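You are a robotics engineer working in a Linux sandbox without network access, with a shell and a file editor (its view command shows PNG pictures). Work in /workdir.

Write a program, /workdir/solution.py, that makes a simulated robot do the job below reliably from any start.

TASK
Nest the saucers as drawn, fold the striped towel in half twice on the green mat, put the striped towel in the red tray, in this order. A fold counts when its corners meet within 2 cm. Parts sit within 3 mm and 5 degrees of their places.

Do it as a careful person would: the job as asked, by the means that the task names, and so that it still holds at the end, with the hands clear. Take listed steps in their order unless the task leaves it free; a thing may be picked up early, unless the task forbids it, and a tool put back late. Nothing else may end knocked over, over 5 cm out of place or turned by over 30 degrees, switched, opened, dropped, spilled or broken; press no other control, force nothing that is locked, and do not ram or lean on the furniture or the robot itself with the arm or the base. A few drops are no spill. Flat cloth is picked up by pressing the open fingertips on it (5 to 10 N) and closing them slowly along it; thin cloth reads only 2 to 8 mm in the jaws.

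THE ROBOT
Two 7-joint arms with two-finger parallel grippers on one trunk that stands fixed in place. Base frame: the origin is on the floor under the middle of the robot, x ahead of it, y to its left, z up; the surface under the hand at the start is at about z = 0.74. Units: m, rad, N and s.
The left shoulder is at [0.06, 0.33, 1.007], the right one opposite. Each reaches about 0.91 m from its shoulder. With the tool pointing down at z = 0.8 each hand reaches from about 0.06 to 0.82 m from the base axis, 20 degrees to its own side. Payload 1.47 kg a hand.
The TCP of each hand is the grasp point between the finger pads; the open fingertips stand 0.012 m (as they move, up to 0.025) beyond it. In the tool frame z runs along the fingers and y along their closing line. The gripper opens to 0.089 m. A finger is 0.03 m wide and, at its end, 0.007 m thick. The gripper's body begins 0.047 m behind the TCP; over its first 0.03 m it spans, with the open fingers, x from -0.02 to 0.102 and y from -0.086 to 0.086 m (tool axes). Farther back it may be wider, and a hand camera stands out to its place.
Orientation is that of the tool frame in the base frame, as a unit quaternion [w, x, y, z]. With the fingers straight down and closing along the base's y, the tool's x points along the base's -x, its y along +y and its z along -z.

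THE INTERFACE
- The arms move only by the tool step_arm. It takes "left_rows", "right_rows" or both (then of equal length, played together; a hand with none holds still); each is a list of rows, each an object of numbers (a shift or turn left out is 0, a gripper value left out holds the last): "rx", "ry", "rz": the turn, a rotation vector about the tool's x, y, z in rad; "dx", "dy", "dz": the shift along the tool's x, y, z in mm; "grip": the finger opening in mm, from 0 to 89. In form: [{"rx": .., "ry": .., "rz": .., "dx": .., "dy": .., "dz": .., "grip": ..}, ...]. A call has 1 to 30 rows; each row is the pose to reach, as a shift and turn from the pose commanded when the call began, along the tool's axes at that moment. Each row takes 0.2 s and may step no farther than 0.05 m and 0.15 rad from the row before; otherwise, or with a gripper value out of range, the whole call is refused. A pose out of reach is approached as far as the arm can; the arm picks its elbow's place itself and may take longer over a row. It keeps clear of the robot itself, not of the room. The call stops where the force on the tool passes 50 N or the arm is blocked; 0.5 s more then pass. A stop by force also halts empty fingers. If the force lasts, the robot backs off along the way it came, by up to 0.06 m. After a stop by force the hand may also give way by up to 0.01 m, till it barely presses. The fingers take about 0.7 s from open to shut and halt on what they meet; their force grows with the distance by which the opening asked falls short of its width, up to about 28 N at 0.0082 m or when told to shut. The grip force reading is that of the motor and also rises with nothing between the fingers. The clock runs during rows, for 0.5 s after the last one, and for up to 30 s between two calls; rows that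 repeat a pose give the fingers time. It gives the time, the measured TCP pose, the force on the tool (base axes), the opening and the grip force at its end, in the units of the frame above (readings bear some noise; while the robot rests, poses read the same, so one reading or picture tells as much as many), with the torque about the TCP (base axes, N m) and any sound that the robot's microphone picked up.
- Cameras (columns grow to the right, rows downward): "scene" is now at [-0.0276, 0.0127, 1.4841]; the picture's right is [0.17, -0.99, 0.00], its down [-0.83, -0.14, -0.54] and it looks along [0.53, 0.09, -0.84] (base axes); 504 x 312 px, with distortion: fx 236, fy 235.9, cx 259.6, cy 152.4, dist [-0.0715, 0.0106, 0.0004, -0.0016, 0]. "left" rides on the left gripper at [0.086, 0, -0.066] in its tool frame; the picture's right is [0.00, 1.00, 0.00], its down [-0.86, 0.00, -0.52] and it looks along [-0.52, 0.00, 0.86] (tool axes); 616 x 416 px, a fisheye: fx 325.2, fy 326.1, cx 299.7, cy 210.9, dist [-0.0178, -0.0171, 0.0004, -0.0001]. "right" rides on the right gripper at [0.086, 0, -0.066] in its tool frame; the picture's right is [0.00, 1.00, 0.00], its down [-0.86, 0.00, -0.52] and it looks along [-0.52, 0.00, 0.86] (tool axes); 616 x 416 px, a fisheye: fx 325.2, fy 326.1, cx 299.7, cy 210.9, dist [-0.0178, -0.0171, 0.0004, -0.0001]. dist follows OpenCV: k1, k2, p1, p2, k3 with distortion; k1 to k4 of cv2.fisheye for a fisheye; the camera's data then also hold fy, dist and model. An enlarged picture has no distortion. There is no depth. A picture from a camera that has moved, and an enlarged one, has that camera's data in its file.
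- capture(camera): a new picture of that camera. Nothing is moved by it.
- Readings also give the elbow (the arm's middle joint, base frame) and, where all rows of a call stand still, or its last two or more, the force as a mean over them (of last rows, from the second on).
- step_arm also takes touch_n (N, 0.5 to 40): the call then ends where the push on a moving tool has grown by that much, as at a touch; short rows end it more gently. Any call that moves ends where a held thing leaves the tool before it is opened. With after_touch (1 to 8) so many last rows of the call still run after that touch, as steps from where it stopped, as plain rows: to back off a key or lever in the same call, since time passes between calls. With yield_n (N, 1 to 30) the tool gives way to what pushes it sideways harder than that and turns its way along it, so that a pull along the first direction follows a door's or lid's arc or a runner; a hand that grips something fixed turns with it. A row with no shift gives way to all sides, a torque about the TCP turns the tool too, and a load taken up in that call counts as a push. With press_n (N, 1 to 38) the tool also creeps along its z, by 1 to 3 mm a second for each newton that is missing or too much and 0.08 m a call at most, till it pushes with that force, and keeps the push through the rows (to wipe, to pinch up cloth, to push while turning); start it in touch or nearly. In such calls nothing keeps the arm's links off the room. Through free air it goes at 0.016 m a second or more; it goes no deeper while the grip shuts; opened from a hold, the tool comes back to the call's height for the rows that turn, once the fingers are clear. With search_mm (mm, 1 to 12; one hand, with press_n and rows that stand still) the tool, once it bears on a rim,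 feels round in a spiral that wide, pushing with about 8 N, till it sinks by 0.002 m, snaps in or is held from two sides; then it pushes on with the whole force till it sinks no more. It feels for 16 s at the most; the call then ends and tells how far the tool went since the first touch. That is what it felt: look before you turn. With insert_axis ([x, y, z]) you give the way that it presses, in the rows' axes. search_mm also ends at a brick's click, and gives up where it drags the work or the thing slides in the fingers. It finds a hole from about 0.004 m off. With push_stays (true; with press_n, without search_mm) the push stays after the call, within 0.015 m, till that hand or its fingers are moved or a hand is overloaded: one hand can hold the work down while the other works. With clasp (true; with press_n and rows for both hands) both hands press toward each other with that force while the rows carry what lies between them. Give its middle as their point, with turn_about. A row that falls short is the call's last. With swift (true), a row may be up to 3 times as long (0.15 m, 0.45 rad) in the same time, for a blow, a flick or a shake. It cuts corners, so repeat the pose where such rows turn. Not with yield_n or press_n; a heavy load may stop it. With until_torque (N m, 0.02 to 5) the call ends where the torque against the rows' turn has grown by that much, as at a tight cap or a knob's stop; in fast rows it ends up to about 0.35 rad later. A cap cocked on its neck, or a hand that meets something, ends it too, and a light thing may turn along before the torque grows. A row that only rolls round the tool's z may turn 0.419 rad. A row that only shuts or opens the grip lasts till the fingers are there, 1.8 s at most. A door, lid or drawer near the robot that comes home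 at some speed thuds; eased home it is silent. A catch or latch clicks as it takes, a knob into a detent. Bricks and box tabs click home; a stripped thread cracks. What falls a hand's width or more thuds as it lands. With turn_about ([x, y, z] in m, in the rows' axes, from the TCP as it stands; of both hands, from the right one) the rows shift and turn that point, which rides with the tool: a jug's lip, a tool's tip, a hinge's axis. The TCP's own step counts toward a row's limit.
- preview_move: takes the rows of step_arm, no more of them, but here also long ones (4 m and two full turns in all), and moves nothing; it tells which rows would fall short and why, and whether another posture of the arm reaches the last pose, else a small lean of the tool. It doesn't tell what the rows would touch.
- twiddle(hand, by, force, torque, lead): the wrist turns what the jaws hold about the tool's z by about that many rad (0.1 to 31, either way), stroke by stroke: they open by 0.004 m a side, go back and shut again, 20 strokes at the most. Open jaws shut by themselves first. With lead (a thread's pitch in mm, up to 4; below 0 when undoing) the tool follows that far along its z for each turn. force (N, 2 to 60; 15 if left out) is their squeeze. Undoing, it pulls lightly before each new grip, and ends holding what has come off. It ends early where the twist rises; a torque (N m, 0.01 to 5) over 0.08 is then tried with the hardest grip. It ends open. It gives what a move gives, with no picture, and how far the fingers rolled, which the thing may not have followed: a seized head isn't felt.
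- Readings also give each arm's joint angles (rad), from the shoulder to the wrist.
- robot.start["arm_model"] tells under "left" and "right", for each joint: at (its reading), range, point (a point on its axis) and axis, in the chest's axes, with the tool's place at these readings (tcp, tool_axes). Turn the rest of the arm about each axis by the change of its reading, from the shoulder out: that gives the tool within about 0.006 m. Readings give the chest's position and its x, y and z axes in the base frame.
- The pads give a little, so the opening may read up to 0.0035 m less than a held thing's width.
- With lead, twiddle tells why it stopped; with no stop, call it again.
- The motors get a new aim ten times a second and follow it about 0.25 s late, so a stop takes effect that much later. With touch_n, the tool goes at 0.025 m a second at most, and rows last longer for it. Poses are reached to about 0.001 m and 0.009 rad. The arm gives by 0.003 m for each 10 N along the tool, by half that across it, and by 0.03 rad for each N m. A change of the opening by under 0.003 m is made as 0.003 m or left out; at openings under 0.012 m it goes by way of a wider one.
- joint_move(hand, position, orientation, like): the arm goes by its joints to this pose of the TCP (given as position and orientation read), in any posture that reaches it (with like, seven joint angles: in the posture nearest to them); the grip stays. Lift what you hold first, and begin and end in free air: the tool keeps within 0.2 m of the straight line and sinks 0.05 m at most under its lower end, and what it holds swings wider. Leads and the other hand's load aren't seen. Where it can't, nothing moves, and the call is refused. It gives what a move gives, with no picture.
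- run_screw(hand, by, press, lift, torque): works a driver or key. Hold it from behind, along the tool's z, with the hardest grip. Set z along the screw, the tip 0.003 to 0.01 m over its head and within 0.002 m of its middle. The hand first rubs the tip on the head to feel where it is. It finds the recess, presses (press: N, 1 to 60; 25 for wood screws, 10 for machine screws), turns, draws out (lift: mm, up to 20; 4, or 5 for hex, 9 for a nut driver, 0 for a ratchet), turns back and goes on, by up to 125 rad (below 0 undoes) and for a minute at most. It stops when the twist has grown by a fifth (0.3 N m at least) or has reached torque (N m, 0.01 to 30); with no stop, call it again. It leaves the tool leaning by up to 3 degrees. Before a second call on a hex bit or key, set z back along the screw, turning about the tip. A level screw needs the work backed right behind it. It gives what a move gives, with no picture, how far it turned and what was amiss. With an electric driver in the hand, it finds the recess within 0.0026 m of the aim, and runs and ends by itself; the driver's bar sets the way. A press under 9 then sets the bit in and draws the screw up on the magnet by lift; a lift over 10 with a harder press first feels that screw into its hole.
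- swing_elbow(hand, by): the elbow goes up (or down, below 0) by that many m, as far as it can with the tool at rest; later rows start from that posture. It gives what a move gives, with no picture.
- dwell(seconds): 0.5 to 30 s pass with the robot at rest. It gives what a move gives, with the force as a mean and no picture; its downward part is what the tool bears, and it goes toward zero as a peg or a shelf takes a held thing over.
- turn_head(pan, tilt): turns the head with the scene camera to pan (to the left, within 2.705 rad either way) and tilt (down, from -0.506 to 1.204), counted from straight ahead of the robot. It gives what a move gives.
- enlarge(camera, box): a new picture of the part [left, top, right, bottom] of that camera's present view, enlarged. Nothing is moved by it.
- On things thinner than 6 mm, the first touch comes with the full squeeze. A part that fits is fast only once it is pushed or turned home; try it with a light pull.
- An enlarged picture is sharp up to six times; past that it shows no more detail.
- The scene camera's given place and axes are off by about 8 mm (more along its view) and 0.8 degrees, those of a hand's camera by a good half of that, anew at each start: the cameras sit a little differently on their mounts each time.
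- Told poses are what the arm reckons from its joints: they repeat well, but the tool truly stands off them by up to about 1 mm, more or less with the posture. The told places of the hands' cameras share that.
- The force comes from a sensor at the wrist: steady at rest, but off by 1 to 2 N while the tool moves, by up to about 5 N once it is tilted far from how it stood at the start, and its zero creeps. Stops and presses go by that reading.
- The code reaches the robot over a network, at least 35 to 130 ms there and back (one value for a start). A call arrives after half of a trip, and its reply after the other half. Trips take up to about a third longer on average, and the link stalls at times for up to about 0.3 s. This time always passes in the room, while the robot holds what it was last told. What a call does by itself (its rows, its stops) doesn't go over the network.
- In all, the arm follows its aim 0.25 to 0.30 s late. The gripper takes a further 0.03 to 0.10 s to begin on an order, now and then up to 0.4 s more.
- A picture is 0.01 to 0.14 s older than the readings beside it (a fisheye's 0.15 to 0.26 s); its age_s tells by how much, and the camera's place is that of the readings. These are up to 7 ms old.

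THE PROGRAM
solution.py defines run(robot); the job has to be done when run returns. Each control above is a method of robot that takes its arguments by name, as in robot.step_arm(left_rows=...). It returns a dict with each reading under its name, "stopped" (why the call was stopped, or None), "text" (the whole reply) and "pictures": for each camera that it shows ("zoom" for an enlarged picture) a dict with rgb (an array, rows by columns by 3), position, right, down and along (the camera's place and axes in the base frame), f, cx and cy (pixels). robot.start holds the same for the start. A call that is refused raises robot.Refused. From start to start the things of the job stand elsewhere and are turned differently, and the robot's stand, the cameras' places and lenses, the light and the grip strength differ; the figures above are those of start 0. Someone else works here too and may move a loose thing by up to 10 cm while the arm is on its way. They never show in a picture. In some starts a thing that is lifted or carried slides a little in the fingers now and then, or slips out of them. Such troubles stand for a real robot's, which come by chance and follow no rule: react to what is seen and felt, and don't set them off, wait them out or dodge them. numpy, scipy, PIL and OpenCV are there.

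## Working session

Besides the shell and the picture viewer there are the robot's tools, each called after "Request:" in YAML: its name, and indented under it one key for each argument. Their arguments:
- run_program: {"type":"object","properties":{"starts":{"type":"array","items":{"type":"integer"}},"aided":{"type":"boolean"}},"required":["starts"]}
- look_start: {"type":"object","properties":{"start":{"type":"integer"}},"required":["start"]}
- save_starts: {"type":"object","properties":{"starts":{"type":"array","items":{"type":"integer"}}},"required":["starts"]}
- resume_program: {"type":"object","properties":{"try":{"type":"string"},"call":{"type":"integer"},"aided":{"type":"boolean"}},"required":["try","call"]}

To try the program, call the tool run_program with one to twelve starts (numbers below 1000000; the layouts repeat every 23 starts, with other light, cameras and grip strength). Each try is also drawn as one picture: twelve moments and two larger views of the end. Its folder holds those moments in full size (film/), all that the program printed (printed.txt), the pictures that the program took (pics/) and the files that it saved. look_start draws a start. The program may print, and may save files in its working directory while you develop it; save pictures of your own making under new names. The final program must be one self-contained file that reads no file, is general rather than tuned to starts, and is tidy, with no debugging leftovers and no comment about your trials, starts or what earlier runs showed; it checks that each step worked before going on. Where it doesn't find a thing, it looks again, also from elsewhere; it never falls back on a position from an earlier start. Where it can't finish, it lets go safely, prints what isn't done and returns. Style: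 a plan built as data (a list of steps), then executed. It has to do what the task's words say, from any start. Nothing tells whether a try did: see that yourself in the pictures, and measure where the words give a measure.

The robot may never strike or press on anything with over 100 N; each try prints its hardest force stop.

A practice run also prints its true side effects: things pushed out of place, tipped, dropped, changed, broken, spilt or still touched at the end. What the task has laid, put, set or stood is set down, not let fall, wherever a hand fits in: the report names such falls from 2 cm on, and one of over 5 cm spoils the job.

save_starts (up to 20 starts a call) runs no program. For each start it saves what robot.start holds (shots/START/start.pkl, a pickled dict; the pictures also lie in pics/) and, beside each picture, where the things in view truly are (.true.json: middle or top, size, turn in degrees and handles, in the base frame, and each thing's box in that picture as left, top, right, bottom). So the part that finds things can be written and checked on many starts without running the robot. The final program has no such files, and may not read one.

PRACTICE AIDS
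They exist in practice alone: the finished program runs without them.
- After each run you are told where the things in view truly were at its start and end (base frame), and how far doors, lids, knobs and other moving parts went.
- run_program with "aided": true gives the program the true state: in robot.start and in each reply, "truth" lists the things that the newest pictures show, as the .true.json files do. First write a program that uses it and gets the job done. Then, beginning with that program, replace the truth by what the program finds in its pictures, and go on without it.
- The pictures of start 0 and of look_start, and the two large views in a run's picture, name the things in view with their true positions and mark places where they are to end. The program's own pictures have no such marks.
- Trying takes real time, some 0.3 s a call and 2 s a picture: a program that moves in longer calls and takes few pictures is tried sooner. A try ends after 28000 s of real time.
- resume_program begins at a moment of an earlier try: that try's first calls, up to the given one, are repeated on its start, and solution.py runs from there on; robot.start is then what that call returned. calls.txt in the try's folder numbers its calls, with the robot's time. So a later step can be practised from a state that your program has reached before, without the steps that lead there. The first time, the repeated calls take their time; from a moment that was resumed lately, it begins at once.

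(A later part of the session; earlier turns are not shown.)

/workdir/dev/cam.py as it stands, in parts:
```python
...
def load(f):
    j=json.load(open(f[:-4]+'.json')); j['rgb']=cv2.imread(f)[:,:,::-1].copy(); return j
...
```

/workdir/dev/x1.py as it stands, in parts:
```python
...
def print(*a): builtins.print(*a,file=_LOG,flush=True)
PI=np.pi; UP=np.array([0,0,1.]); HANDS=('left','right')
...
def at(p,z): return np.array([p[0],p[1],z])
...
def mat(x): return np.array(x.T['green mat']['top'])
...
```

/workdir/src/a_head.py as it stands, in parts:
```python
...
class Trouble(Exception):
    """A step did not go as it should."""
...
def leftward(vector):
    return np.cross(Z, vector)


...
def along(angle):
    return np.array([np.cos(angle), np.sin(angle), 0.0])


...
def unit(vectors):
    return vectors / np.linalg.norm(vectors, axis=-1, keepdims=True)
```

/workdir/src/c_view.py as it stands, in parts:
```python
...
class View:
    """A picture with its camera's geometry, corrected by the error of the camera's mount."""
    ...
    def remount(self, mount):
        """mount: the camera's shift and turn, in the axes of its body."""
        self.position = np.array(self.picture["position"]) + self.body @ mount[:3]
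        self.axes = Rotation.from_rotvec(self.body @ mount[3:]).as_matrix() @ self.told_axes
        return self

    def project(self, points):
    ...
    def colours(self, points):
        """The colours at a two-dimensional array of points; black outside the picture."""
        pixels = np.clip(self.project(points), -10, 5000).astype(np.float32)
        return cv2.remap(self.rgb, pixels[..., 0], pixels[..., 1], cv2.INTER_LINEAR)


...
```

```bash
cd /workdir; cat > src/d_mat.py <<'E'
# ---------------------------------------------------------------------------------------------- mat and tray

class Rectangle(namedtuple("Rectangle", "centre angle size")):
    """A level rectangle whose first side runs about along x."""

    @property
    def axes(self):
        return np.array([along(self.angle), along(self.angle + PI / 2)])

    def local(self, points):
        return (np.asarray(points) - self.centre) @ self.axes.T

    def point(self, ahead, left):
        return self.centre + np.array([ahead, left]) @ self.axes

    def inset(self, points):
        """How far inside the rectangle the points lie."""
        return (self.size / 2 - np.abs(self.local(points))).min(-1)

    def sides(self):
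        """Each side's outward normal, its distance from the centre and its half length."""
        return [(self.axes[i] * sign, self.size[i] / 2, self.size[1 - i] / 2) for i in (0, 1) for sign in (1, -1)]


def grid(centre, half_x, half_y, cell):
    """Points that cover a level rectangle, rows along x and columns along y."""
    xs, ys = np.arange(-half_x, half_x, cell), np.arange(-half_y, half_y, cell)
    return centre + xs[:, None, None] * X + ys[None, :, None] * Y


def tints(rgb):
    """How much greener than red, and than blue, colours are, whatever their brightness."""
    logs = np.log(np.maximum(rgb, 0) + 8.0)
    return logs[..., 1] - logs[..., 0], logs[..., 1] - logs[..., 2]


def is_mat(rgb):
    over_red, over_blue = tints(rgb)
    return (over_red > 0.27) & (over_blue > -0.12)


def is_red(rgb):
    over_red, over_blue = tints(rgb)
    return (over_red < -0.55) & (over_blue < 0.6)


def tidy(mask, size):
    """The mask without specks and threads under this size."""
    return cv2.morphologyEx(mask.astype(np.uint8), cv2.MORPH_OPEN, np.ones((size, size), np.uint8))


def largest_patch(mask):
    count, labels, stats, _ = cv2.connectedComponentsWithStats(mask.astype(np.uint8), connectivity=4)
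    return labels == 1 + np.argmax(stats[1:, cv2.CC_STAT_AREA]) if count > 1 else np.zeros(mask.shape, bool)


def bounding_rectangle(points):
    (_, _), (_, _), degrees = cv2.minAreaRect(points[:, :2].astype(np.float32))
    frame = Rectangle(at(np.zeros(2), points[0, 2]), (np.radians(degrees) + PI / 4) % (PI / 2) - PI / 4, None)
    low, high = np.percentile(frame.local(points), [0.2, 99.8], axis=0)
    return Rectangle(frame.point(*(low + high) / 2), frame.angle, high - low)


def rough_mat(view):
    """The mat, placed by its right edge since the towel may hide its left one; None if it is not in view."""
    points = grid(np.array([0.55, 0.0, TABLE]), 0.5, 0.8, 0.004)
    patch = largest_patch(tidy(is_mat(cv2.blur(view.colours(points), (3, 3))), 5))
    if patch.sum() * 0.004 ** 2 < 0.3 * MAT_SIZE.prod():
        return None
    seen = bounding_rectangle(points[patch])
    return Rectangle(seen.point(0.0, (MAT_SIZE[1] - seen.size[1]) / 2), seen.angle, MAT_SIZE)


def mat_edges(view, mat, search):
    """Where the mat meets the bare table: the number of the side, and the ray in the camera's axes."""
    offsets = np.arange(-search - 0.006, search + 0.006, 0.0005)
    found = []
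    for number, (normal, distance, half) in enumerate(mat.sides()):
        bases = mat.centre + normal * distance + np.arange(0.012 - half, half - 0.01, 0.008)[:, None] * leftward(normal)
        lines = bases[:, None] + offsets[:, None] * normal
        rgb = np.mean([view.colours(lines + leftward(normal) * shift) for shift in (-0.002, 0.0, 0.002)], axis=0)
        over_red, over_blue = tints(rgb)
        green, wood = is_mat(rgb), (over_red < 0.0) & (over_red > -0.45) & (over_blue > 0.07)
        for line, red, inside, outside in zip(lines, rgb[..., 0], green, wood):
            ends = np.flatnonzero(inside[:-20] & inside[3:-17] & outside[17:-3] & outside[20:])
            if len(ends) == 0:
                continue
            first = ends[len(ends) // 2] if ends[-1] - ends[0] < 20 else ends[0]
            profile = red[first:first + 21]
            dark, light = profile[:4].mean(), profile[-4:].mean()
            if light > 1.6 * dark:
                edge = line[first] + normal * 0.0005 * (np.sum(np.clip((light - profile) / (light - dark), 0, 1)) - 0.5)
                found.append((number, *unit((edge - view.position) @ view.axes)))
    return np.array(found).reshape(-1, 4)


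def calibrate(views, mat):
    """Find the mat and the errors of the cameras' mounts together, so that all views agree on the mat's edges."""
    cameras = sorted({view.camera for view in views})
    spreads = np.concatenate([np.repeat([0.008, 0.014] if camera == "scene" else [0.004, 0.008], 3)
                              for camera in cameras])

    def unpack(values):
        mounts = dict(zip(cameras, values[5:].reshape(-1, 6)))
        for view in views:
            view.remount(mounts[view.camera])
        return Rectangle(at(values, TABLE), values[2], values[3:5]), mounts

    def misses(values):
        sides = unpack(values)[0].sides()
        normals, distances = np.array([side[0] for side in sides]), np.array([side[1] for side in sides])
        parts = []
        for view, found in zip(views, edges):
            rays, numbers = found[:, 1:] @ view.axes.T, found[:, 0].astype(int)
            points = view.position + rays * ((TABLE - view.position[2]) / rays[:, 2:])
            parts.append(((points - at(values, TABLE)) * normals[numbers]).sum(1) - distances[numbers])
        return np.concatenate(parts)

    def residuals(values, tolerance):
        miss = misses(values) / tolerance
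        return np.r_[0.5 * np.sign(miss) * np.sqrt(np.log1p(miss ** 2)),
                     values[5:] / spreads, (values[3:5] - MAT_SIZE) / 0.001]

    values = np.r_[mat.centre[:2], mat.angle, MAT_SIZE, np.zeros(len(spreads))]
    for search, tolerances in ((0.045, (0.02, 0.005)), (0.012, (0.002,)), (0.004, (0.0007,))):
        edges = [mat_edges(view, unpack(values)[0], search) for view in views]
        for tolerance in tolerances:
            values = least_squares(residuals, values, args=(tolerance,), x_scale=0.005, max_nfev=25).x
    miss = np.abs(misses(values))
    if min(len(found) for found in edges) < 15 or np.median(miss) > 0.0015:
        raise Trouble("the cameras do not agree on the mat")
    return unpack(values)


def find_tray(view):
    """The tray's rim; None if it is not wholly in view."""
    points = grid(np.array([0.65, 0.3, TRAY_RIM]), 0.45, 0.5, 0.003)
    patch = largest_patch(tidy(is_red(cv2.blur(view.colours(points), (3, 3))), 3))
    if patch.sum() < 1000:
        return None
    seen = bounding_rectangle(points[patch])
    return seen if np.abs(np.sort(seen.size) - TRAY_SIZE).max() < 0.035 else None


E
cat > dev/tv.py <<'E'
import json,glob,pickle,sys
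exec(''.join(open(f).read() for f in sorted(glob.glob('/workdir/src/[a-f]_*.py'))))
np.set_printoptions(precision=2,suppress=True,linewidth=200)
def loadpic(f):
    j=json.load(open(f[:-4]+'.json')); j['rgb']=cv2.imread(f)[:,:,::-1].copy(); return j
def mkview(cam,p,mount=np.zeros(6)):
    return View(cam,p,np.array([p['right'],p['down'],p['along']]).T,mount)
E
cat > /tmp/t1.py <<'E'
exec(open('/workdir/dev/tv.py').read())
import time
for i in range(23):
    v=mkview('scene',loadpic(f'shots/{i}/pics/000_scene.png')); T={t['name']:t for t in (lambda d:d if isinstance(d,list) else d['things'])(json.load(open(f'shots/{i}/pics/000_scene.true.json')))}
    m=rough_mat(v); tr=find_tray(v); print(i,None if m is None else ((m.centre-T['green mat']['top'])[:2]*1000).round(),None if m is None else round(m.angle,2),end=' | ')
d='runs/085_start0/pics/'
V=[mkview('scene',loadpic(d+'004_zoom.png'))]+[mkview('right',loadpic(d+n+'_right.png')) for n in ('011','015','020','023')]
m=rough_mat(V[0]); print(m); t=time.time(); m,mo=calibrate(V,m); print(time.time()-t,m.centre*1000,m.angle*1000,m.size*1000,{k:v*1000 for k,v in mo.items()})
print([len(mat_edges(v,m,0.004)) for v in V])
print(find_tray(mkview('scene',loadpic(d+'003_scene.png'),mo['scene'])))
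E
python3 /tmp/t1.py
```

```text
0 [ 3. 20.] -0.01 | 1 [-1. 22.] 0.0 | 2 [15. 12.] 0.0 | 3 [ 1. 12.] 0.0 | 4 [ 3. 12.] 0.0 | 5 [-11.  10.] 0.0 | 6 [7. 6.] 0.0 | 7 [-25.  12.] 0.0 | 8 [15.  8.] 0.0 | 9 [-7. 12.] 0.0 | 10 [-8.  6.] -0.02 | 11 [ 9. 10.] -0.01 | 12 [-3. 12.] 0.0 | 13 [-3. 24.] 0.0 | 14 [-5. 18.] 0.0 | 15 [-13.   6.] 0.0 | 16 [-1. 16.] 0.0 | 17 [  5. -12.] 0.0 | 18 [21. 12.] 0.0 | 19 [ 6. 12.] 0.01 | 20 [8. 3.] 0.01 | 21 [-13.  15.] -0.01 | 22 [-13.  24.] 0.0 | Rectangle(centre=array([0.48, 0.07, 0.74]), angle=np.float64(0.0), size=array([0.4 , 0.48]))
0.18532729148864746 [475.24  50.13 740.  ] 4.365418552686135 [399.96 479.81] {'right': array([ 1.72,  3.18, -0.62, -4.87,  2.45,  4.02]), 'scene': array([ 2.33,  1.91, -6.63, -1.12, 12.05, -9.22])}
[151, 101, 90, 101, 83]
Rectangle(centre=array([0.67, 0.43, 0.77]), angle=np.float64(0.0), size=array([0.27, 0.22]))
```

```bash
cd /workdir; cat > /tmp/t2.py <<'E'
exec(open('/workdir/dev/tv.py').read())
from collections import defaultdict
S=defaultdict(list); tiles=[]
def hsv(rgb): return cv2.cvtColor(np.asarray(rgb,np.float32).reshape(1,-1,3)/255,cv2.COLOR_RGB2HSV)[0]
for i in range(23):
  row_=[]
  for cam in ('scene','right'):
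    v=mkview(cam,loadpic(f'shots/{i}/pics/000_{cam}.png')); T={t['name']:t for t in (lambda d:d if isinstance(d,list) else d['things'])(json.load(open(f'shots/{i}/pics/000_{cam}.true.json')))}
    for n,t in T.items():
        if 'mixing' in n or 'stand' in n or 'lid' in n:
            l,tp,r,b=t['box']; px=v.rgb[max(tp,0):b,max(l,0):r].reshape(-1,3)
            if len(px)<100: continue
            H=hsv(px); c=px.max(1)-px.min(1)
            k=np.argsort(-c)[:len(c)//8] if 'lid' not in n else np.argsort(-px.min(1))[:len(c)//3]
            S[n[:12],cam].append(hsv(np.median(px[k],0))[0])
    for n,p in (('mat',np.array(T['green mat']['top'])+[-0.05,-0.1,0] if 'green mat' in T else None),('wood',np.array(T['green mat']['top'])+[0.25,-0.15,0] if 'green mat' in T else None),('board',np.array(T['green mat']['top'])+[0.14,-0.41,0] if 'green mat' in T else None)):
        if p is not None:
            c=np.median(v.colours(grid(p,0.02,0.02,0.004)).reshape(-1,3),0)
            if c.max()>10: S[n,cam].append(hsv(c)[0])
for k in sorted(S):
    a=np.array(S[k]); a[:,0]=(a[:,0]+60)%360-60; print(k,len(a),'H',np.percentile(a[:,0],[3,50,97]).round(),'S',np.percentile(a[:,1],[3,50,97]),'V',np.percentile(a[:,2],[3,50,97]))
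E
python3 /tmp/t2.py
```

```text
('blue mixing ', 'right') 23 H [ 33. 219. 225.] S [0.27 0.43 0.58] V [0.47 0.62 0.91]
('blue mixing ', 'scene') 23 H [ 15. 217. 228.] S [0.16 0.35 0.54] V [0.26 0.43 0.62]
('board', 'right') 23 H [ 20. 159. 208.] S [0.01 0.07 0.22] V [0.09 0.71 0.91]
('board', 'scene') 23 H [ 39. 172. 218.] S [0.02 0.07 0.14] V [0.27 0.56 0.84]
('green mixing', 'right') 23 H [ 65. 126. 142.] S [0.17 0.32 0.4 ] V [0.52 0.65 0.79]
('green mixing', 'scene') 23 H [ 37. 120. 173.] S [0.1  0.18 0.39] V [0.31 0.47 0.65]
('mat', 'right') 22 H [146. 159. 168.] S [0.35 0.41 0.44] V [0.45 0.54 0.67]
('mat', 'scene') 23 H [148. 157. 167.] S [0.4  0.44 0.51] V [0.31 0.4  0.49]
('orange mixin', 'right') 23 H [22. 27. 31.] S [0.53 0.63 0.77] V [0.59 0.76 0.9 ]
('orange mixin', 'scene') 23 H [20. 28. 34.] S [0.34 0.46 0.62] V [0.47 0.65 0.76]
('red mixing s', 'right') 23 H [-2.  3. 16.] S [0.45 0.56 0.68] V [0.54 0.67 0.82]
('red mixing s', 'scene') 23 H [-7. 10. 35.] S [0.26 0.4  0.51] V [0.3  0.52 0.75]
('saucer lid', 'right') 23 H [-20. 165. 225.] S [0.   0.03 0.21] V [0.68 0.94 1.  ]
('saucer lid', 'scene') 23 H [  9.  75. 252.] S [0.01 0.03 0.1 ] V [0.78 0.96 1.  ]
('saucer stand', 'right') 21 H [22. 26. 33.] S [0.24 0.31 0.42] V [0.65 0.74 0.92]
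('saucer stand', 'scene') 21 H [21. 23. 29.] S [0.28 0.34 0.45] V [0.42 0.63 0.7 ]
('wood', 'right') 23 H [31. 38. 52.] S [0.11 0.24 0.34] V [0.75 0.87 1.  ]
('wood', 'scene') 23 H [32. 36. 77.] S [0.17 0.31 0.4 ] V [0.13 0.77 0.91]
('yellow mixin', 'right') 23 H [43. 54. 62.] S [0.32 0.42 0.53] V [0.66 0.86 0.99]
('yellow mixin', 'scene') 23 H [38. 49. 69.] S [0.24 0.36 0.58] V [0.44 0.65 0.75]
```

```bash
cd /workdir; cat > src/e_round.py <<'E'
# ---------------------------------------------------------------------------------------------- saucers, lid, stand

# A round thing is placed by the centre of its rim. Its outline is a list of circles: radius, depth under the rim,
# the half that shows as an edge (+1 toward the camera, -1 away from it) and whether white lies inside that edge.
Shape = namedtuple("Shape", "radius rim outline")
Sighting = namedtuple("Sighting", "centre axis support")

SAUCER = Shape(0.029, 0.018, ((0.0253, 0.0, 1, True), (0.0253, 0.002, -1, True), (0.029, 0.0, -1, False)))
LID = Shape(0.0285, 0.009, ((0.0285, 0.0, 1, False), (0.0285, 0.0, -1, False)))
STAND = Shape(0.042, 0.014, ((0.042, 0.0, -1, False), (0.042, 0.014, 1, False)))
HUES = {"red": 0, "orange": 25, "yellow": 50, "green": 132, "blue": 224}


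def shape_of(name):
    return {"lid": LID, "stand": STAND}.get(name, SAUCER)


def hue_and_saturation(rgb):
    hsv = cv2.cvtColor(np.ascontiguousarray(rgb, np.float32) / 255, cv2.COLOR_RGB2HSV)
    return hsv[..., 0], hsv[..., 1] * hsv[..., 2] / (hsv[..., 2] + 0.05)


def hue_gap(hue, other):
    return np.abs((hue - other + 180) % 360 - 180)


def spokes(axis, count=60):
    first = unit(np.cross(axis, Y))
    angles = np.arange(count) * 2 * PI / count
    return np.cos(angles)[:, None] * first + np.sin(angles)[:, None] * np.cross(axis, first)


def ring_mean(image, inner, outer, cell):
    reach = np.arange(-int(outer / cell) - 1, int(outer / cell) + 2) * cell
    distance = np.hypot(reach[:, None], reach[None])
    kernel = ((distance >= inner) & (distance <= outer)).astype(np.float32)
    return cv2.filter2D(image.astype(np.float32), -1, kernel / kernel.sum(), borderType=cv2.BORDER_CONSTANT)


def candidates(view, name, centre, half, count=3):
    """The likeliest places of a round thing within a square at the height of centre, the best first."""
    cell = 0.0015
    points = grid(centre, half, half, cell)
    rgb = view.colours(points)
    hue, saturation = hue_and_saturation(rgb)
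    if name == "lid":
        pale = rgb.min(-1) / 255 * (saturation < 0.17)
        score = ring_mean(pale, 0.0, 0.026, cell) - ring_mean(pale, 0.031, 0.040, cell)
        score -= 2 * ring_mean(saturation > 0.3, 0.0, 0.026, cell)
        score -= 0.7 * ring_mean((saturation > 0.5) & ~is_mat(rgb), 0.024, 0.031, cell)
    elif name == "stand":
        brown = (hue_gap(hue, 18) < 13) & (saturation > 0.2) & (saturation < 0.7)
        score = ring_mean(brown, 0.0, 0.040, cell) - ring_mean(brown, 0.046, 0.056, cell)
    else:
        tinted = np.clip(saturation - 0.2, 0, 0.4) / 0.4 * np.exp(-(hue_gap(hue, HUES[name]) / 15) ** 2)
        score = ring_mean(tinted, 0.025, 0.030, cell) - 1.5 * ring_mean(saturation > 0.25, 0.0, 0.021, cell)
    places = []
    while len(places) < count and score.max() > 0.08:
        places.append(points[np.unravel_index(np.argmax(score), score.shape)])
        score[np.linalg.norm(points - places[-1], axis=-1) < 0.03] = 0.0
    return places


def outline_edges(view, shape, centre, axis, search):
    """Rays to the edges seen near a shape's outline, each with its circle's radius and depth; and the share seen."""
    offsets = np.arange(-search - 0.001, search + 0.0011, 0.0002)
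    directions = spokes(axis)
    toward = directions @ unit(view.position - centre)
    found, tried = [], 0
    for radius, depth, half, white_inside in shape.outline:
        chosen = directions[toward * half > 0]
        lines = centre - axis * depth + chosen[:, None] * (radius + offsets[:, None])
        rgb = cv2.GaussianBlur(view.colours(lines), (9, 1), 1.5)
        change = rgb[:, 6:] - rgb[:, :-6]
        if white_inside:
            saturation = hue_and_saturation(rgb)[1]
            strength = (rgb.min(-1)[:, :-6] - rgb.min(-1)[:, 6:]) * (saturation[:, 6:] > saturation[:, :-6] + 0.06)
        else:
            strength = np.linalg.norm(change, axis=-1)
        best = np.argmax(strength * np.exp(-0.5 * (offsets[3:-3] / search) ** 2), axis=1)
        tried += len(chosen)
        for line, profile, i in zip(lines, strength, best):
            if 0 < i < len(profile) - 1 and profile[i] > 10:
                weights = np.maximum(profile[max(i - 4, 0):i + 5] - 0.7 * profile[i], 0)
                edge = weights @ line[3:-3][max(i - 4, 0):i + 5] / weights.sum()
                found.append((*unit(edge - view.position), radius, depth))
    return np.array(found).reshape(-1, 5), tried


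def fit_round(view, shape, centre, axis=Z, height_spread=0.003, tilt_spread=0.2):
    """Fit a shape's outline to the picture, from a guess that is good to some millimetres."""
    def unpack(values):
        return values[:3], unit(np.r_[values[3:], 1.0])

    def misses(values):
        middle, normal = unpack(values)
        offset = view.position - (middle - edges[:, 4:] * normal)
        points = offset - edges[:, :3] * ((offset @ normal) / (edges[:, :3] @ normal))[:, None]
        return np.linalg.norm(points, axis=1) - edges[:, 3]

    def residuals(values, tolerance):
        miss = misses(values) / tolerance
        return np.r_[0.6 * np.sign(miss) * np.sqrt(np.log1p(miss ** 2)),
                     (values[2] - guess[2]) / height_spread, (values[3:] - guess[3:]) / tilt_spread]

    values = guess = np.r_[centre, axis[:2] / axis[2]]
    for search in (0.006, 0.004, 0.002, 0.001):
        edges, tried = outline_edges(view, shape, *unpack(values), search)
        if len(edges) < 15:
            return Sighting(centre, axis, 0.0)
        values = least_squares(residuals, values, args=(search / 3.5,), x_scale=[0.001] * 3 + [0.03] * 2,
                               max_nfev=15).x
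    return Sighting(*unpack(values), float(np.sum(np.abs(misses(values)) < 0.0006)) / tried)


def looks_like(view, name, sighting):
    """Whether a fitted outline holds the colours of the named thing."""
    def colours(radii):
        return hue_and_saturation(view.colours(sighting.centre + spokes(sighting.axis)[:, None] * np.c_[radii]))

    if name == "stand":
        hue, saturation = colours([0.032, 0.035, 0.038])
        return np.mean((hue_gap(hue, 20) < 16) & (saturation > 0.12)) > 0.5
    if np.median(colours([0.008, 0.014, 0.020])[1]) > 0.25:
        return False
    hue, saturation = colours([0.026, 0.0265] if name == "lid" else [0.026, 0.027, 0.028])
    if name == "lid":
        return np.mean(saturation > 0.3) < 0.2
    return np.mean((saturation > 0.3) & (hue_gap(hue, HUES[name]) < (22 if name in ("green", "blue") else 12))) > 0.35


def find_round(view, name, centre, half, **spreads):
    """The named thing within a square about centre, at about that height; None if it is not seen there."""
    for place in candidates(view, name, centre, half):
        sighting = fit_round(view, shape_of(name), place, **spreads)
        if sighting.support > 0.45 and looks_like(view, name, sighting):
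            return sighting
    return None


E
cat > /tmp/t3.py <<'E'
exec(open('/workdir/dev/tv.py').read())
import time
d='runs/085_start0/pics/'
V=[mkview('scene',loadpic(d+'004_zoom.png'))]+[mkview('right',loadpic(d+n+'_right.png')) for n in ('011','015','020','023')]
m,mo=calibrate(V,rough_mat(V[0])); ims=[]
def draw(v,s,shape):
    u=v.project(s.centre); h=0.045/np.linalg.norm(s.centre-v.position)*v.picture['f']; k=150/h
    im=cv2.warpAffine(v.rgb,np.array([[k,0,150-k*u[0]],[0,k,150-k*u[1]]]),(300,300),flags=cv2.INTER_CUBIC).clip(0,255).astype(np.uint8)
    D=spokes(s.axis)
    for r,dz,hf,_ in shape.outline:
        for p in v.project(s.centre-s.axis*dz+D[(D@(v.position-s.centre))*hf>0]*r): cv2.circle(im,tuple(((p-u)*k+150).round().astype(int)),1,(255,0,255),-1)
    ims.append(im)
for n,name,P in (('029','blue',[0.33,-0.353,0.764]),('050','green',[0.511,-0.228,0.764]),('072','yellow',[0.411,-0.187,0.761]),('093','orange',[0.51,-0.415,0.762]),('114','red',[0.425,-0.304,0.764]),('135','lid',[0.313,-0.211,0.755]),('020','stand',[0.605,-0.257,0.76]),('045','blue',[0.605,-0.256,0.773]),('129','red',[0.606,-0.257,0.827]),('150','lid',[0.605,-0.257,0.83]),('032','blue',[0.33,-0.353,0.764]),('137','lid',[0.313,-0.211,0.755])):
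    v=mkview('right',loadpic(d+n+'_right.png'),mo['right']); t=time.time(); s=find_round(v,name,np.array(P)+[0.02,0.02,0],0.12)
    if s is None: print(n,name,'none',[((c-P)*1000).round() for c in candidates(v,name,np.array(P),0.12)]); s=fit_round(v,shape_of(name),np.array(P))
    print(n,name,(s.centre-P)*1000,np.degrees(s.axis[:2]),round(s.support,2),round(time.time()-t,2)); draw(v,s,shape_of(name))
cv2.imwrite('v_a.png',np.vstack([np.hstack(ims[i:i+4]) for i in (0,4,8)])[...,::-1])
E
python3 /tmp/t3.py
```

```text
029 blue [0.21 0.69 0.64] [-3.13 -0.84] 0.69 0.05
050 green [0.15 0.56 0.46] [-2.35  1.59] 0.81 0.04
072 yellow [0.21 1.97 1.04] [-1.81  8.79] 0.93 0.04
093 orange [ 1.5  -1.66 -3.08] [-0.61 -7.49] 0.64 0.05
114 red [0.58 0.71 0.46] [-3.33  0.86] 0.79 0.05
135 lid [-1.34  1.3   4.56] [-1.01  0.53] 0.98 0.04
020 stand [-0.79  1.57 -3.2 ] [-5.28  3.37] 0.55 0.04
045 blue [0.05 0.57 0.66] [-3.05  0.19] 0.98 0.04
129 red [-0.13  1.17  0.85] [-2.97  0.25] 0.86 0.04
150 lid [-0.96  0.9   4.82] [-1.37  0.39] 1.0 0.03
032 blue [-3.66  3.47  3.64] [2.95 1.88] 0.54 0.04
137 lid [-1.15  1.16  3.06] [-0.24  0.31] 0.92 0.04
```

View /workdir/v_a.png

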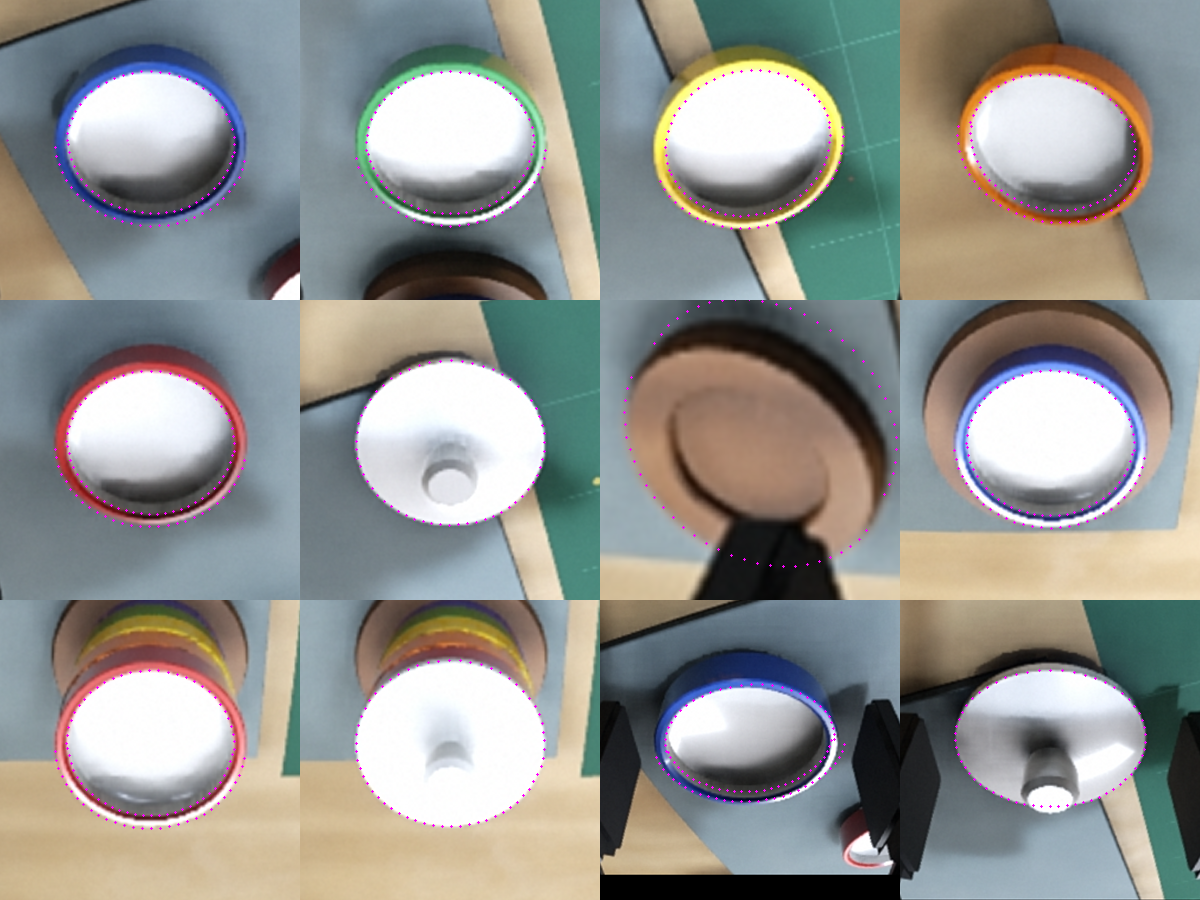

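```bash
cd /workdir && ls src dev | head -100 && cat src/a_head.py src/b_arms.py
```

```text
dev:
cam.py
e1.py
e10.py
e11.py
e12.py
e13.py
e14.py
e15.py
e16.py
e17.py
e18.py
e19.py
e2.py
e20.py
e21.py
e22.py
e23.py
e24.py
e25.py
e26.py
e27.py
e28.py
e3.py
e30.py
e31.py
e32.py
e33.py
e34.py
e35.py
e36.py
e37.py
e38.py
e39.py
e4.py
e40.py
e41.py
e42.py
e43.py
e44.py
e45.py
e46.py
e47.py
e48.py
e5.py
e6.py
e7.py
e8.py
e9.py
lay.py
s1.py
sh1.py
tv.py
x0.py
x1.py

src:
a_head.py
b_arms.py
c_view.py
d_mat.py
e_round.py
"""Nest the saucers, fold the striped towel twice on the green mat, and put it in the red tray.

Lengths are in metres and angles in radians; finger gaps are in millimetres, as the robot takes them.
"""
from collections import namedtuple

import cv2
import numpy as np
from scipy.optimize import least_squares
from scipy.spatial.transform import Rotation

PI = np.pi
X, Y, Z = np.eye(3)
HANDS = ("left", "right")

TABLE = 0.740
BOARD = TABLE + 0.006
MAT_SIZE = np.array([0.40, 0.48])
TRAY_SIZE = np.array([0.21, 0.27])
TRAY_RIM = TABLE + 0.025
TOWEL_DEPTH, TOWEL_WIDTH = 0.30, 0.42


class Trouble(Exception):
    """A step did not go as it should."""


def level(vector):
    """The horizontal unit vector along a vector."""
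    flat = np.array([vector[0], vector[1], 0.0])
    return flat / np.linalg.norm(flat)


def leftward(vector):
    return np.cross(Z, vector)


def heading(vector):
    return np.arctan2(vector[1], vector[0])


def along(angle):
    return np.array([np.cos(angle), np.sin(angle), 0.0])


def at(point, height):
    return np.array([point[0], point[1], height])


def apart(a, b):
    """The horizontal distance between two points."""
    return float(np.hypot(a[0] - b[0], a[1] - b[1]))


def unit(vectors):
    return vectors / np.linalg.norm(vectors, axis=-1, keepdims=True)


# ---------------------------------------------------------------------------------------------- arms

FINGER = 0.024
WRIST_TO_TIPS = 0.271
COMFORTABLE_REACH = 0.695
SHOULDERS = {"left": np.array([0.06, 0.33, 1.007]), "right": np.array([0.06, -0.33, 1.007])}
SIDE = {"left": 1, "right": -1}
PARKED_JOINTS = [-0.46, -0.3, 0.0, 2.2, 0.0, 1.2, -0.46]


def finger_length(gap):
    """How far the fingertips stand beyond the TCP at this gap."""
    return float(np.interp(gap, [0, 6, 15, 30, 45, 60, 75, 89],
                           [0.0242, 0.0249, 0.0253, 0.0249, 0.0235, 0.0211, 0.0172, 0.0122]))


def tool_axes(yaw, lean):
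    """The axes of a tool that points down, is turned by yaw, and whose fingers lean along the vector lean."""
    tilt = Rotation.from_rotvec([lean[1], -lean[0], 0.0])
    return (tilt * Rotation.from_euler("z", yaw)).as_matrix() @ np.diag([-1.0, 1.0, -1.0])


def lean_of(direction):
    """The lean that points the fingers along this direction."""
    sideways = np.hypot(direction[0], direction[1])
    return direction[:2] / max(sideways, 1e-9) * np.arctan2(sideways, -direction[2])


def facing(hand, camera_side):
    """The yaw, within the wrist's range, that puts the hand's camera on this side of the fingers."""
    yaw = heading(camera_side) - PI
    return yaw + 2 * PI * np.round((2.6 * SIDE[hand] - yaw) / (2 * PI))


def pose(point, yaw, lean=(0.0, 0.0), gap=None):
    """A hand's pose: the point between its fingertips, its yaw and its lean. Wide jaws are shorter: give their gap."""
    shortfall = 0.0 if gap is None else FINGER - finger_length(gap)
    return np.r_[point + tool_axes(yaw, lean)[:, 2] * shortfall, yaw, lean[0], lean[1]]


def shifted(hand_pose, shift):
    return np.r_[hand_pose[:3] + shift, hand_pose[3:]]


def within_reach(hand, hand_pose, outward=X):
    """The pose, with the fingers leaning outward as much as the arm needs to get there."""
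    for extra in np.arange(0.0, 0.8, 0.01):
        lean = hand_pose[4:] + outward[:2] * extra
        wrist = hand_pose[:3] - tool_axes(hand_pose[3], lean)[:, 2] * WRIST_TO_TIPS
        if np.linalg.norm(wrist - SHOULDERS[hand]) < COMFORTABLE_REACH:
            break
    return np.r_[hand_pose[:4], lean]


def row(start, goal):
    """The row of step_arm that leads from one pose to another."""
    first, last = tool_axes(start[3], start[4:]), tool_axes(goal[3], goal[4:])
    shift = first.T @ (goal[:3] - last[:, 2] * FINGER - start[:3] + first[:, 2] * FINGER)
    turn = Rotation.from_matrix(first.T @ last).as_rotvec()
    return dict(zip(("dx", "dy", "dz", "rx", "ry", "rz"), map(float, np.r_[shift * 1000, turn])))


class Arms:
    """Both arms, moved by poses in the base frame."""

    def __init__(self, robot):
        self.robot = robot
        self.readings = robot.start

    def pose(self, hand):
        w, x, y, z = self.readings[hand + "_orientation"]
        axes = Rotation.from_quat([x, y, z, w]).as_matrix()
        lean = lean_of(axes[:, 2])
        upright = np.diag([-1.0, 1.0, -1.0]) @ tool_axes(0.0, lean).T @ axes
        point = np.array(self.readings[hand + "_position"]) + axes[:, 2] * FINGER
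        return np.r_[point, facing(hand, upright[:, 0]), lean]

    def axes(self, hand):
        now = self.pose(hand)
        return tool_axes(now[3], now[4:])

    def gap(self, hand):
        return self.readings[hand + "_opening"] * 1000

    def step(self, rows, **options):
        """One call of step_arm. Returns why it stopped early, or None."""
        self.readings = self.robot.step_arm(**{hand + "_rows": rows[hand] for hand in rows}, **options)
        return self.readings["stopped"]

    def follow(self, paths, stride=0.04, grip=None, outward=X, **options):
        """Lead the hands together through lists of poses, a stride a row. Returns why they stopped early, or None."""
        hands = list(paths)
        keys = np.array([[self.pose(hand)] + list(paths[hand]) for hand in hands]).swapaxes(0, 1)
        track = []
        for a, b in zip(keys[:-1], keys[1:]):
            change = np.array([within_reach(hand, b[i], outward) - within_reach(hand, a[i], outward)
                               for i, hand in enumerate(hands)])
            turn = np.abs(change[:, 3]) + 2 * np.linalg.norm(change[:, 4:], axis=1)
            count = int(max(np.linalg.norm(change[:, :3], axis=1).max() / stride, turn.max() / 0.13)) + 1
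            track += list(np.linspace(a, b, count + 1)[1:])
        while track:
            count = min(len(track), 30)
            while np.abs(track[count - 1][:, 3] - track[0][:, 3]).max() > 2.6:
                count -= 1
            part, track = track[:count], track[count:]
            rows = {hand: [row(self.pose(hand), within_reach(hand, goal[i], outward)) for goal in part]
                    for i, hand in enumerate(hands)}
            if grip is not None:
                rows = {hand: [dict(entry, grip=float(grip)) for entry in rows[hand]] for hand in hands}
            stopped = self.step(rows, **options)
            if stopped:
                return stopped
            for i, hand in enumerate(hands):
                if np.linalg.norm(self.pose(hand)[:3] - part[-1][i, :3]) > 0.012 and "press_n" not in options:
                    raise Trouble(f"the {hand} hand does not get to {np.round(part[-1][i, :3], 2)}")
        return None

    def move(self, goals, stride=0.04, **options):
        return self.follow({hand: [goal] for hand, goal in goals.items()}, stride, **options)

    def grip(self, hands, gap):
        self.step({hand: [{"grip": float(gap)}] * 2 for hand in hands})

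    def press(self, hands, force):
        self.step({hand: [{}] * 5 for hand in hands}, press_n=force)

    def rise(self, hands, height, stride=0.025):
        """Go straight up to a height, whatever drops from the fingers on the way."""
        for _ in range(3):
            low = [hand for hand in hands if self.pose(hand)[2] < height - 0.005]
            if not low or not self.move({hand: np.r_[at(self.pose(hand), height), self.pose(hand)[3:]]
                                         for hand in low}, stride):
                return

    def draw_back(self, hands, distance):
        """Draw the fingers back along their own length."""
        self.move({hand: shifted(self.pose(hand), -self.axes(hand)[:, 2] * distance) for hand in hands}, 0.02)

    def parked(self, hand, camera_side=X):
        return pose(np.array([0.40, 0.50 * SIDE[hand], 0.98]), facing(hand, camera_side))

    def park(self, **camera_sides):
        """Take the hands out of the scene camera's view, and turn those named to face as asked."""
        self.rise(HANDS, TABLE + 0.13)
        clear = {hand: shifted(self.pose(hand), Y * SIDE[hand] * 0.14 + Z * 0.04) for hand in HANDS
                 if self.pose(hand)[1] * SIDE[hand] < 0.25}
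        if clear:
            self.move(clear)
        goals = {hand: self.parked(hand, camera_sides.get(hand, -along(self.pose(hand)[3]))) for hand in HANDS}
        goals = {hand: goal for hand, goal in goals.items() if np.abs(goal - self.pose(hand)).max() > 0.02}
        if goals:
            self.move(goals)

    def take_posture(self):
        """Park both arms with the elbows up and the wrists in the middle of their range."""
        for hand in HANDS:
            goal = self.parked(hand)
            x, y, z, w = Rotation.from_matrix(tool_axes(goal[3], goal[4:])).as_quat()
            self.readings = self.robot.joint_move(hand=hand, position=list(goal[:3] + Z * FINGER),
                                                  orientation=[w, x, y, z], like=PARKED_JOINTS)
```

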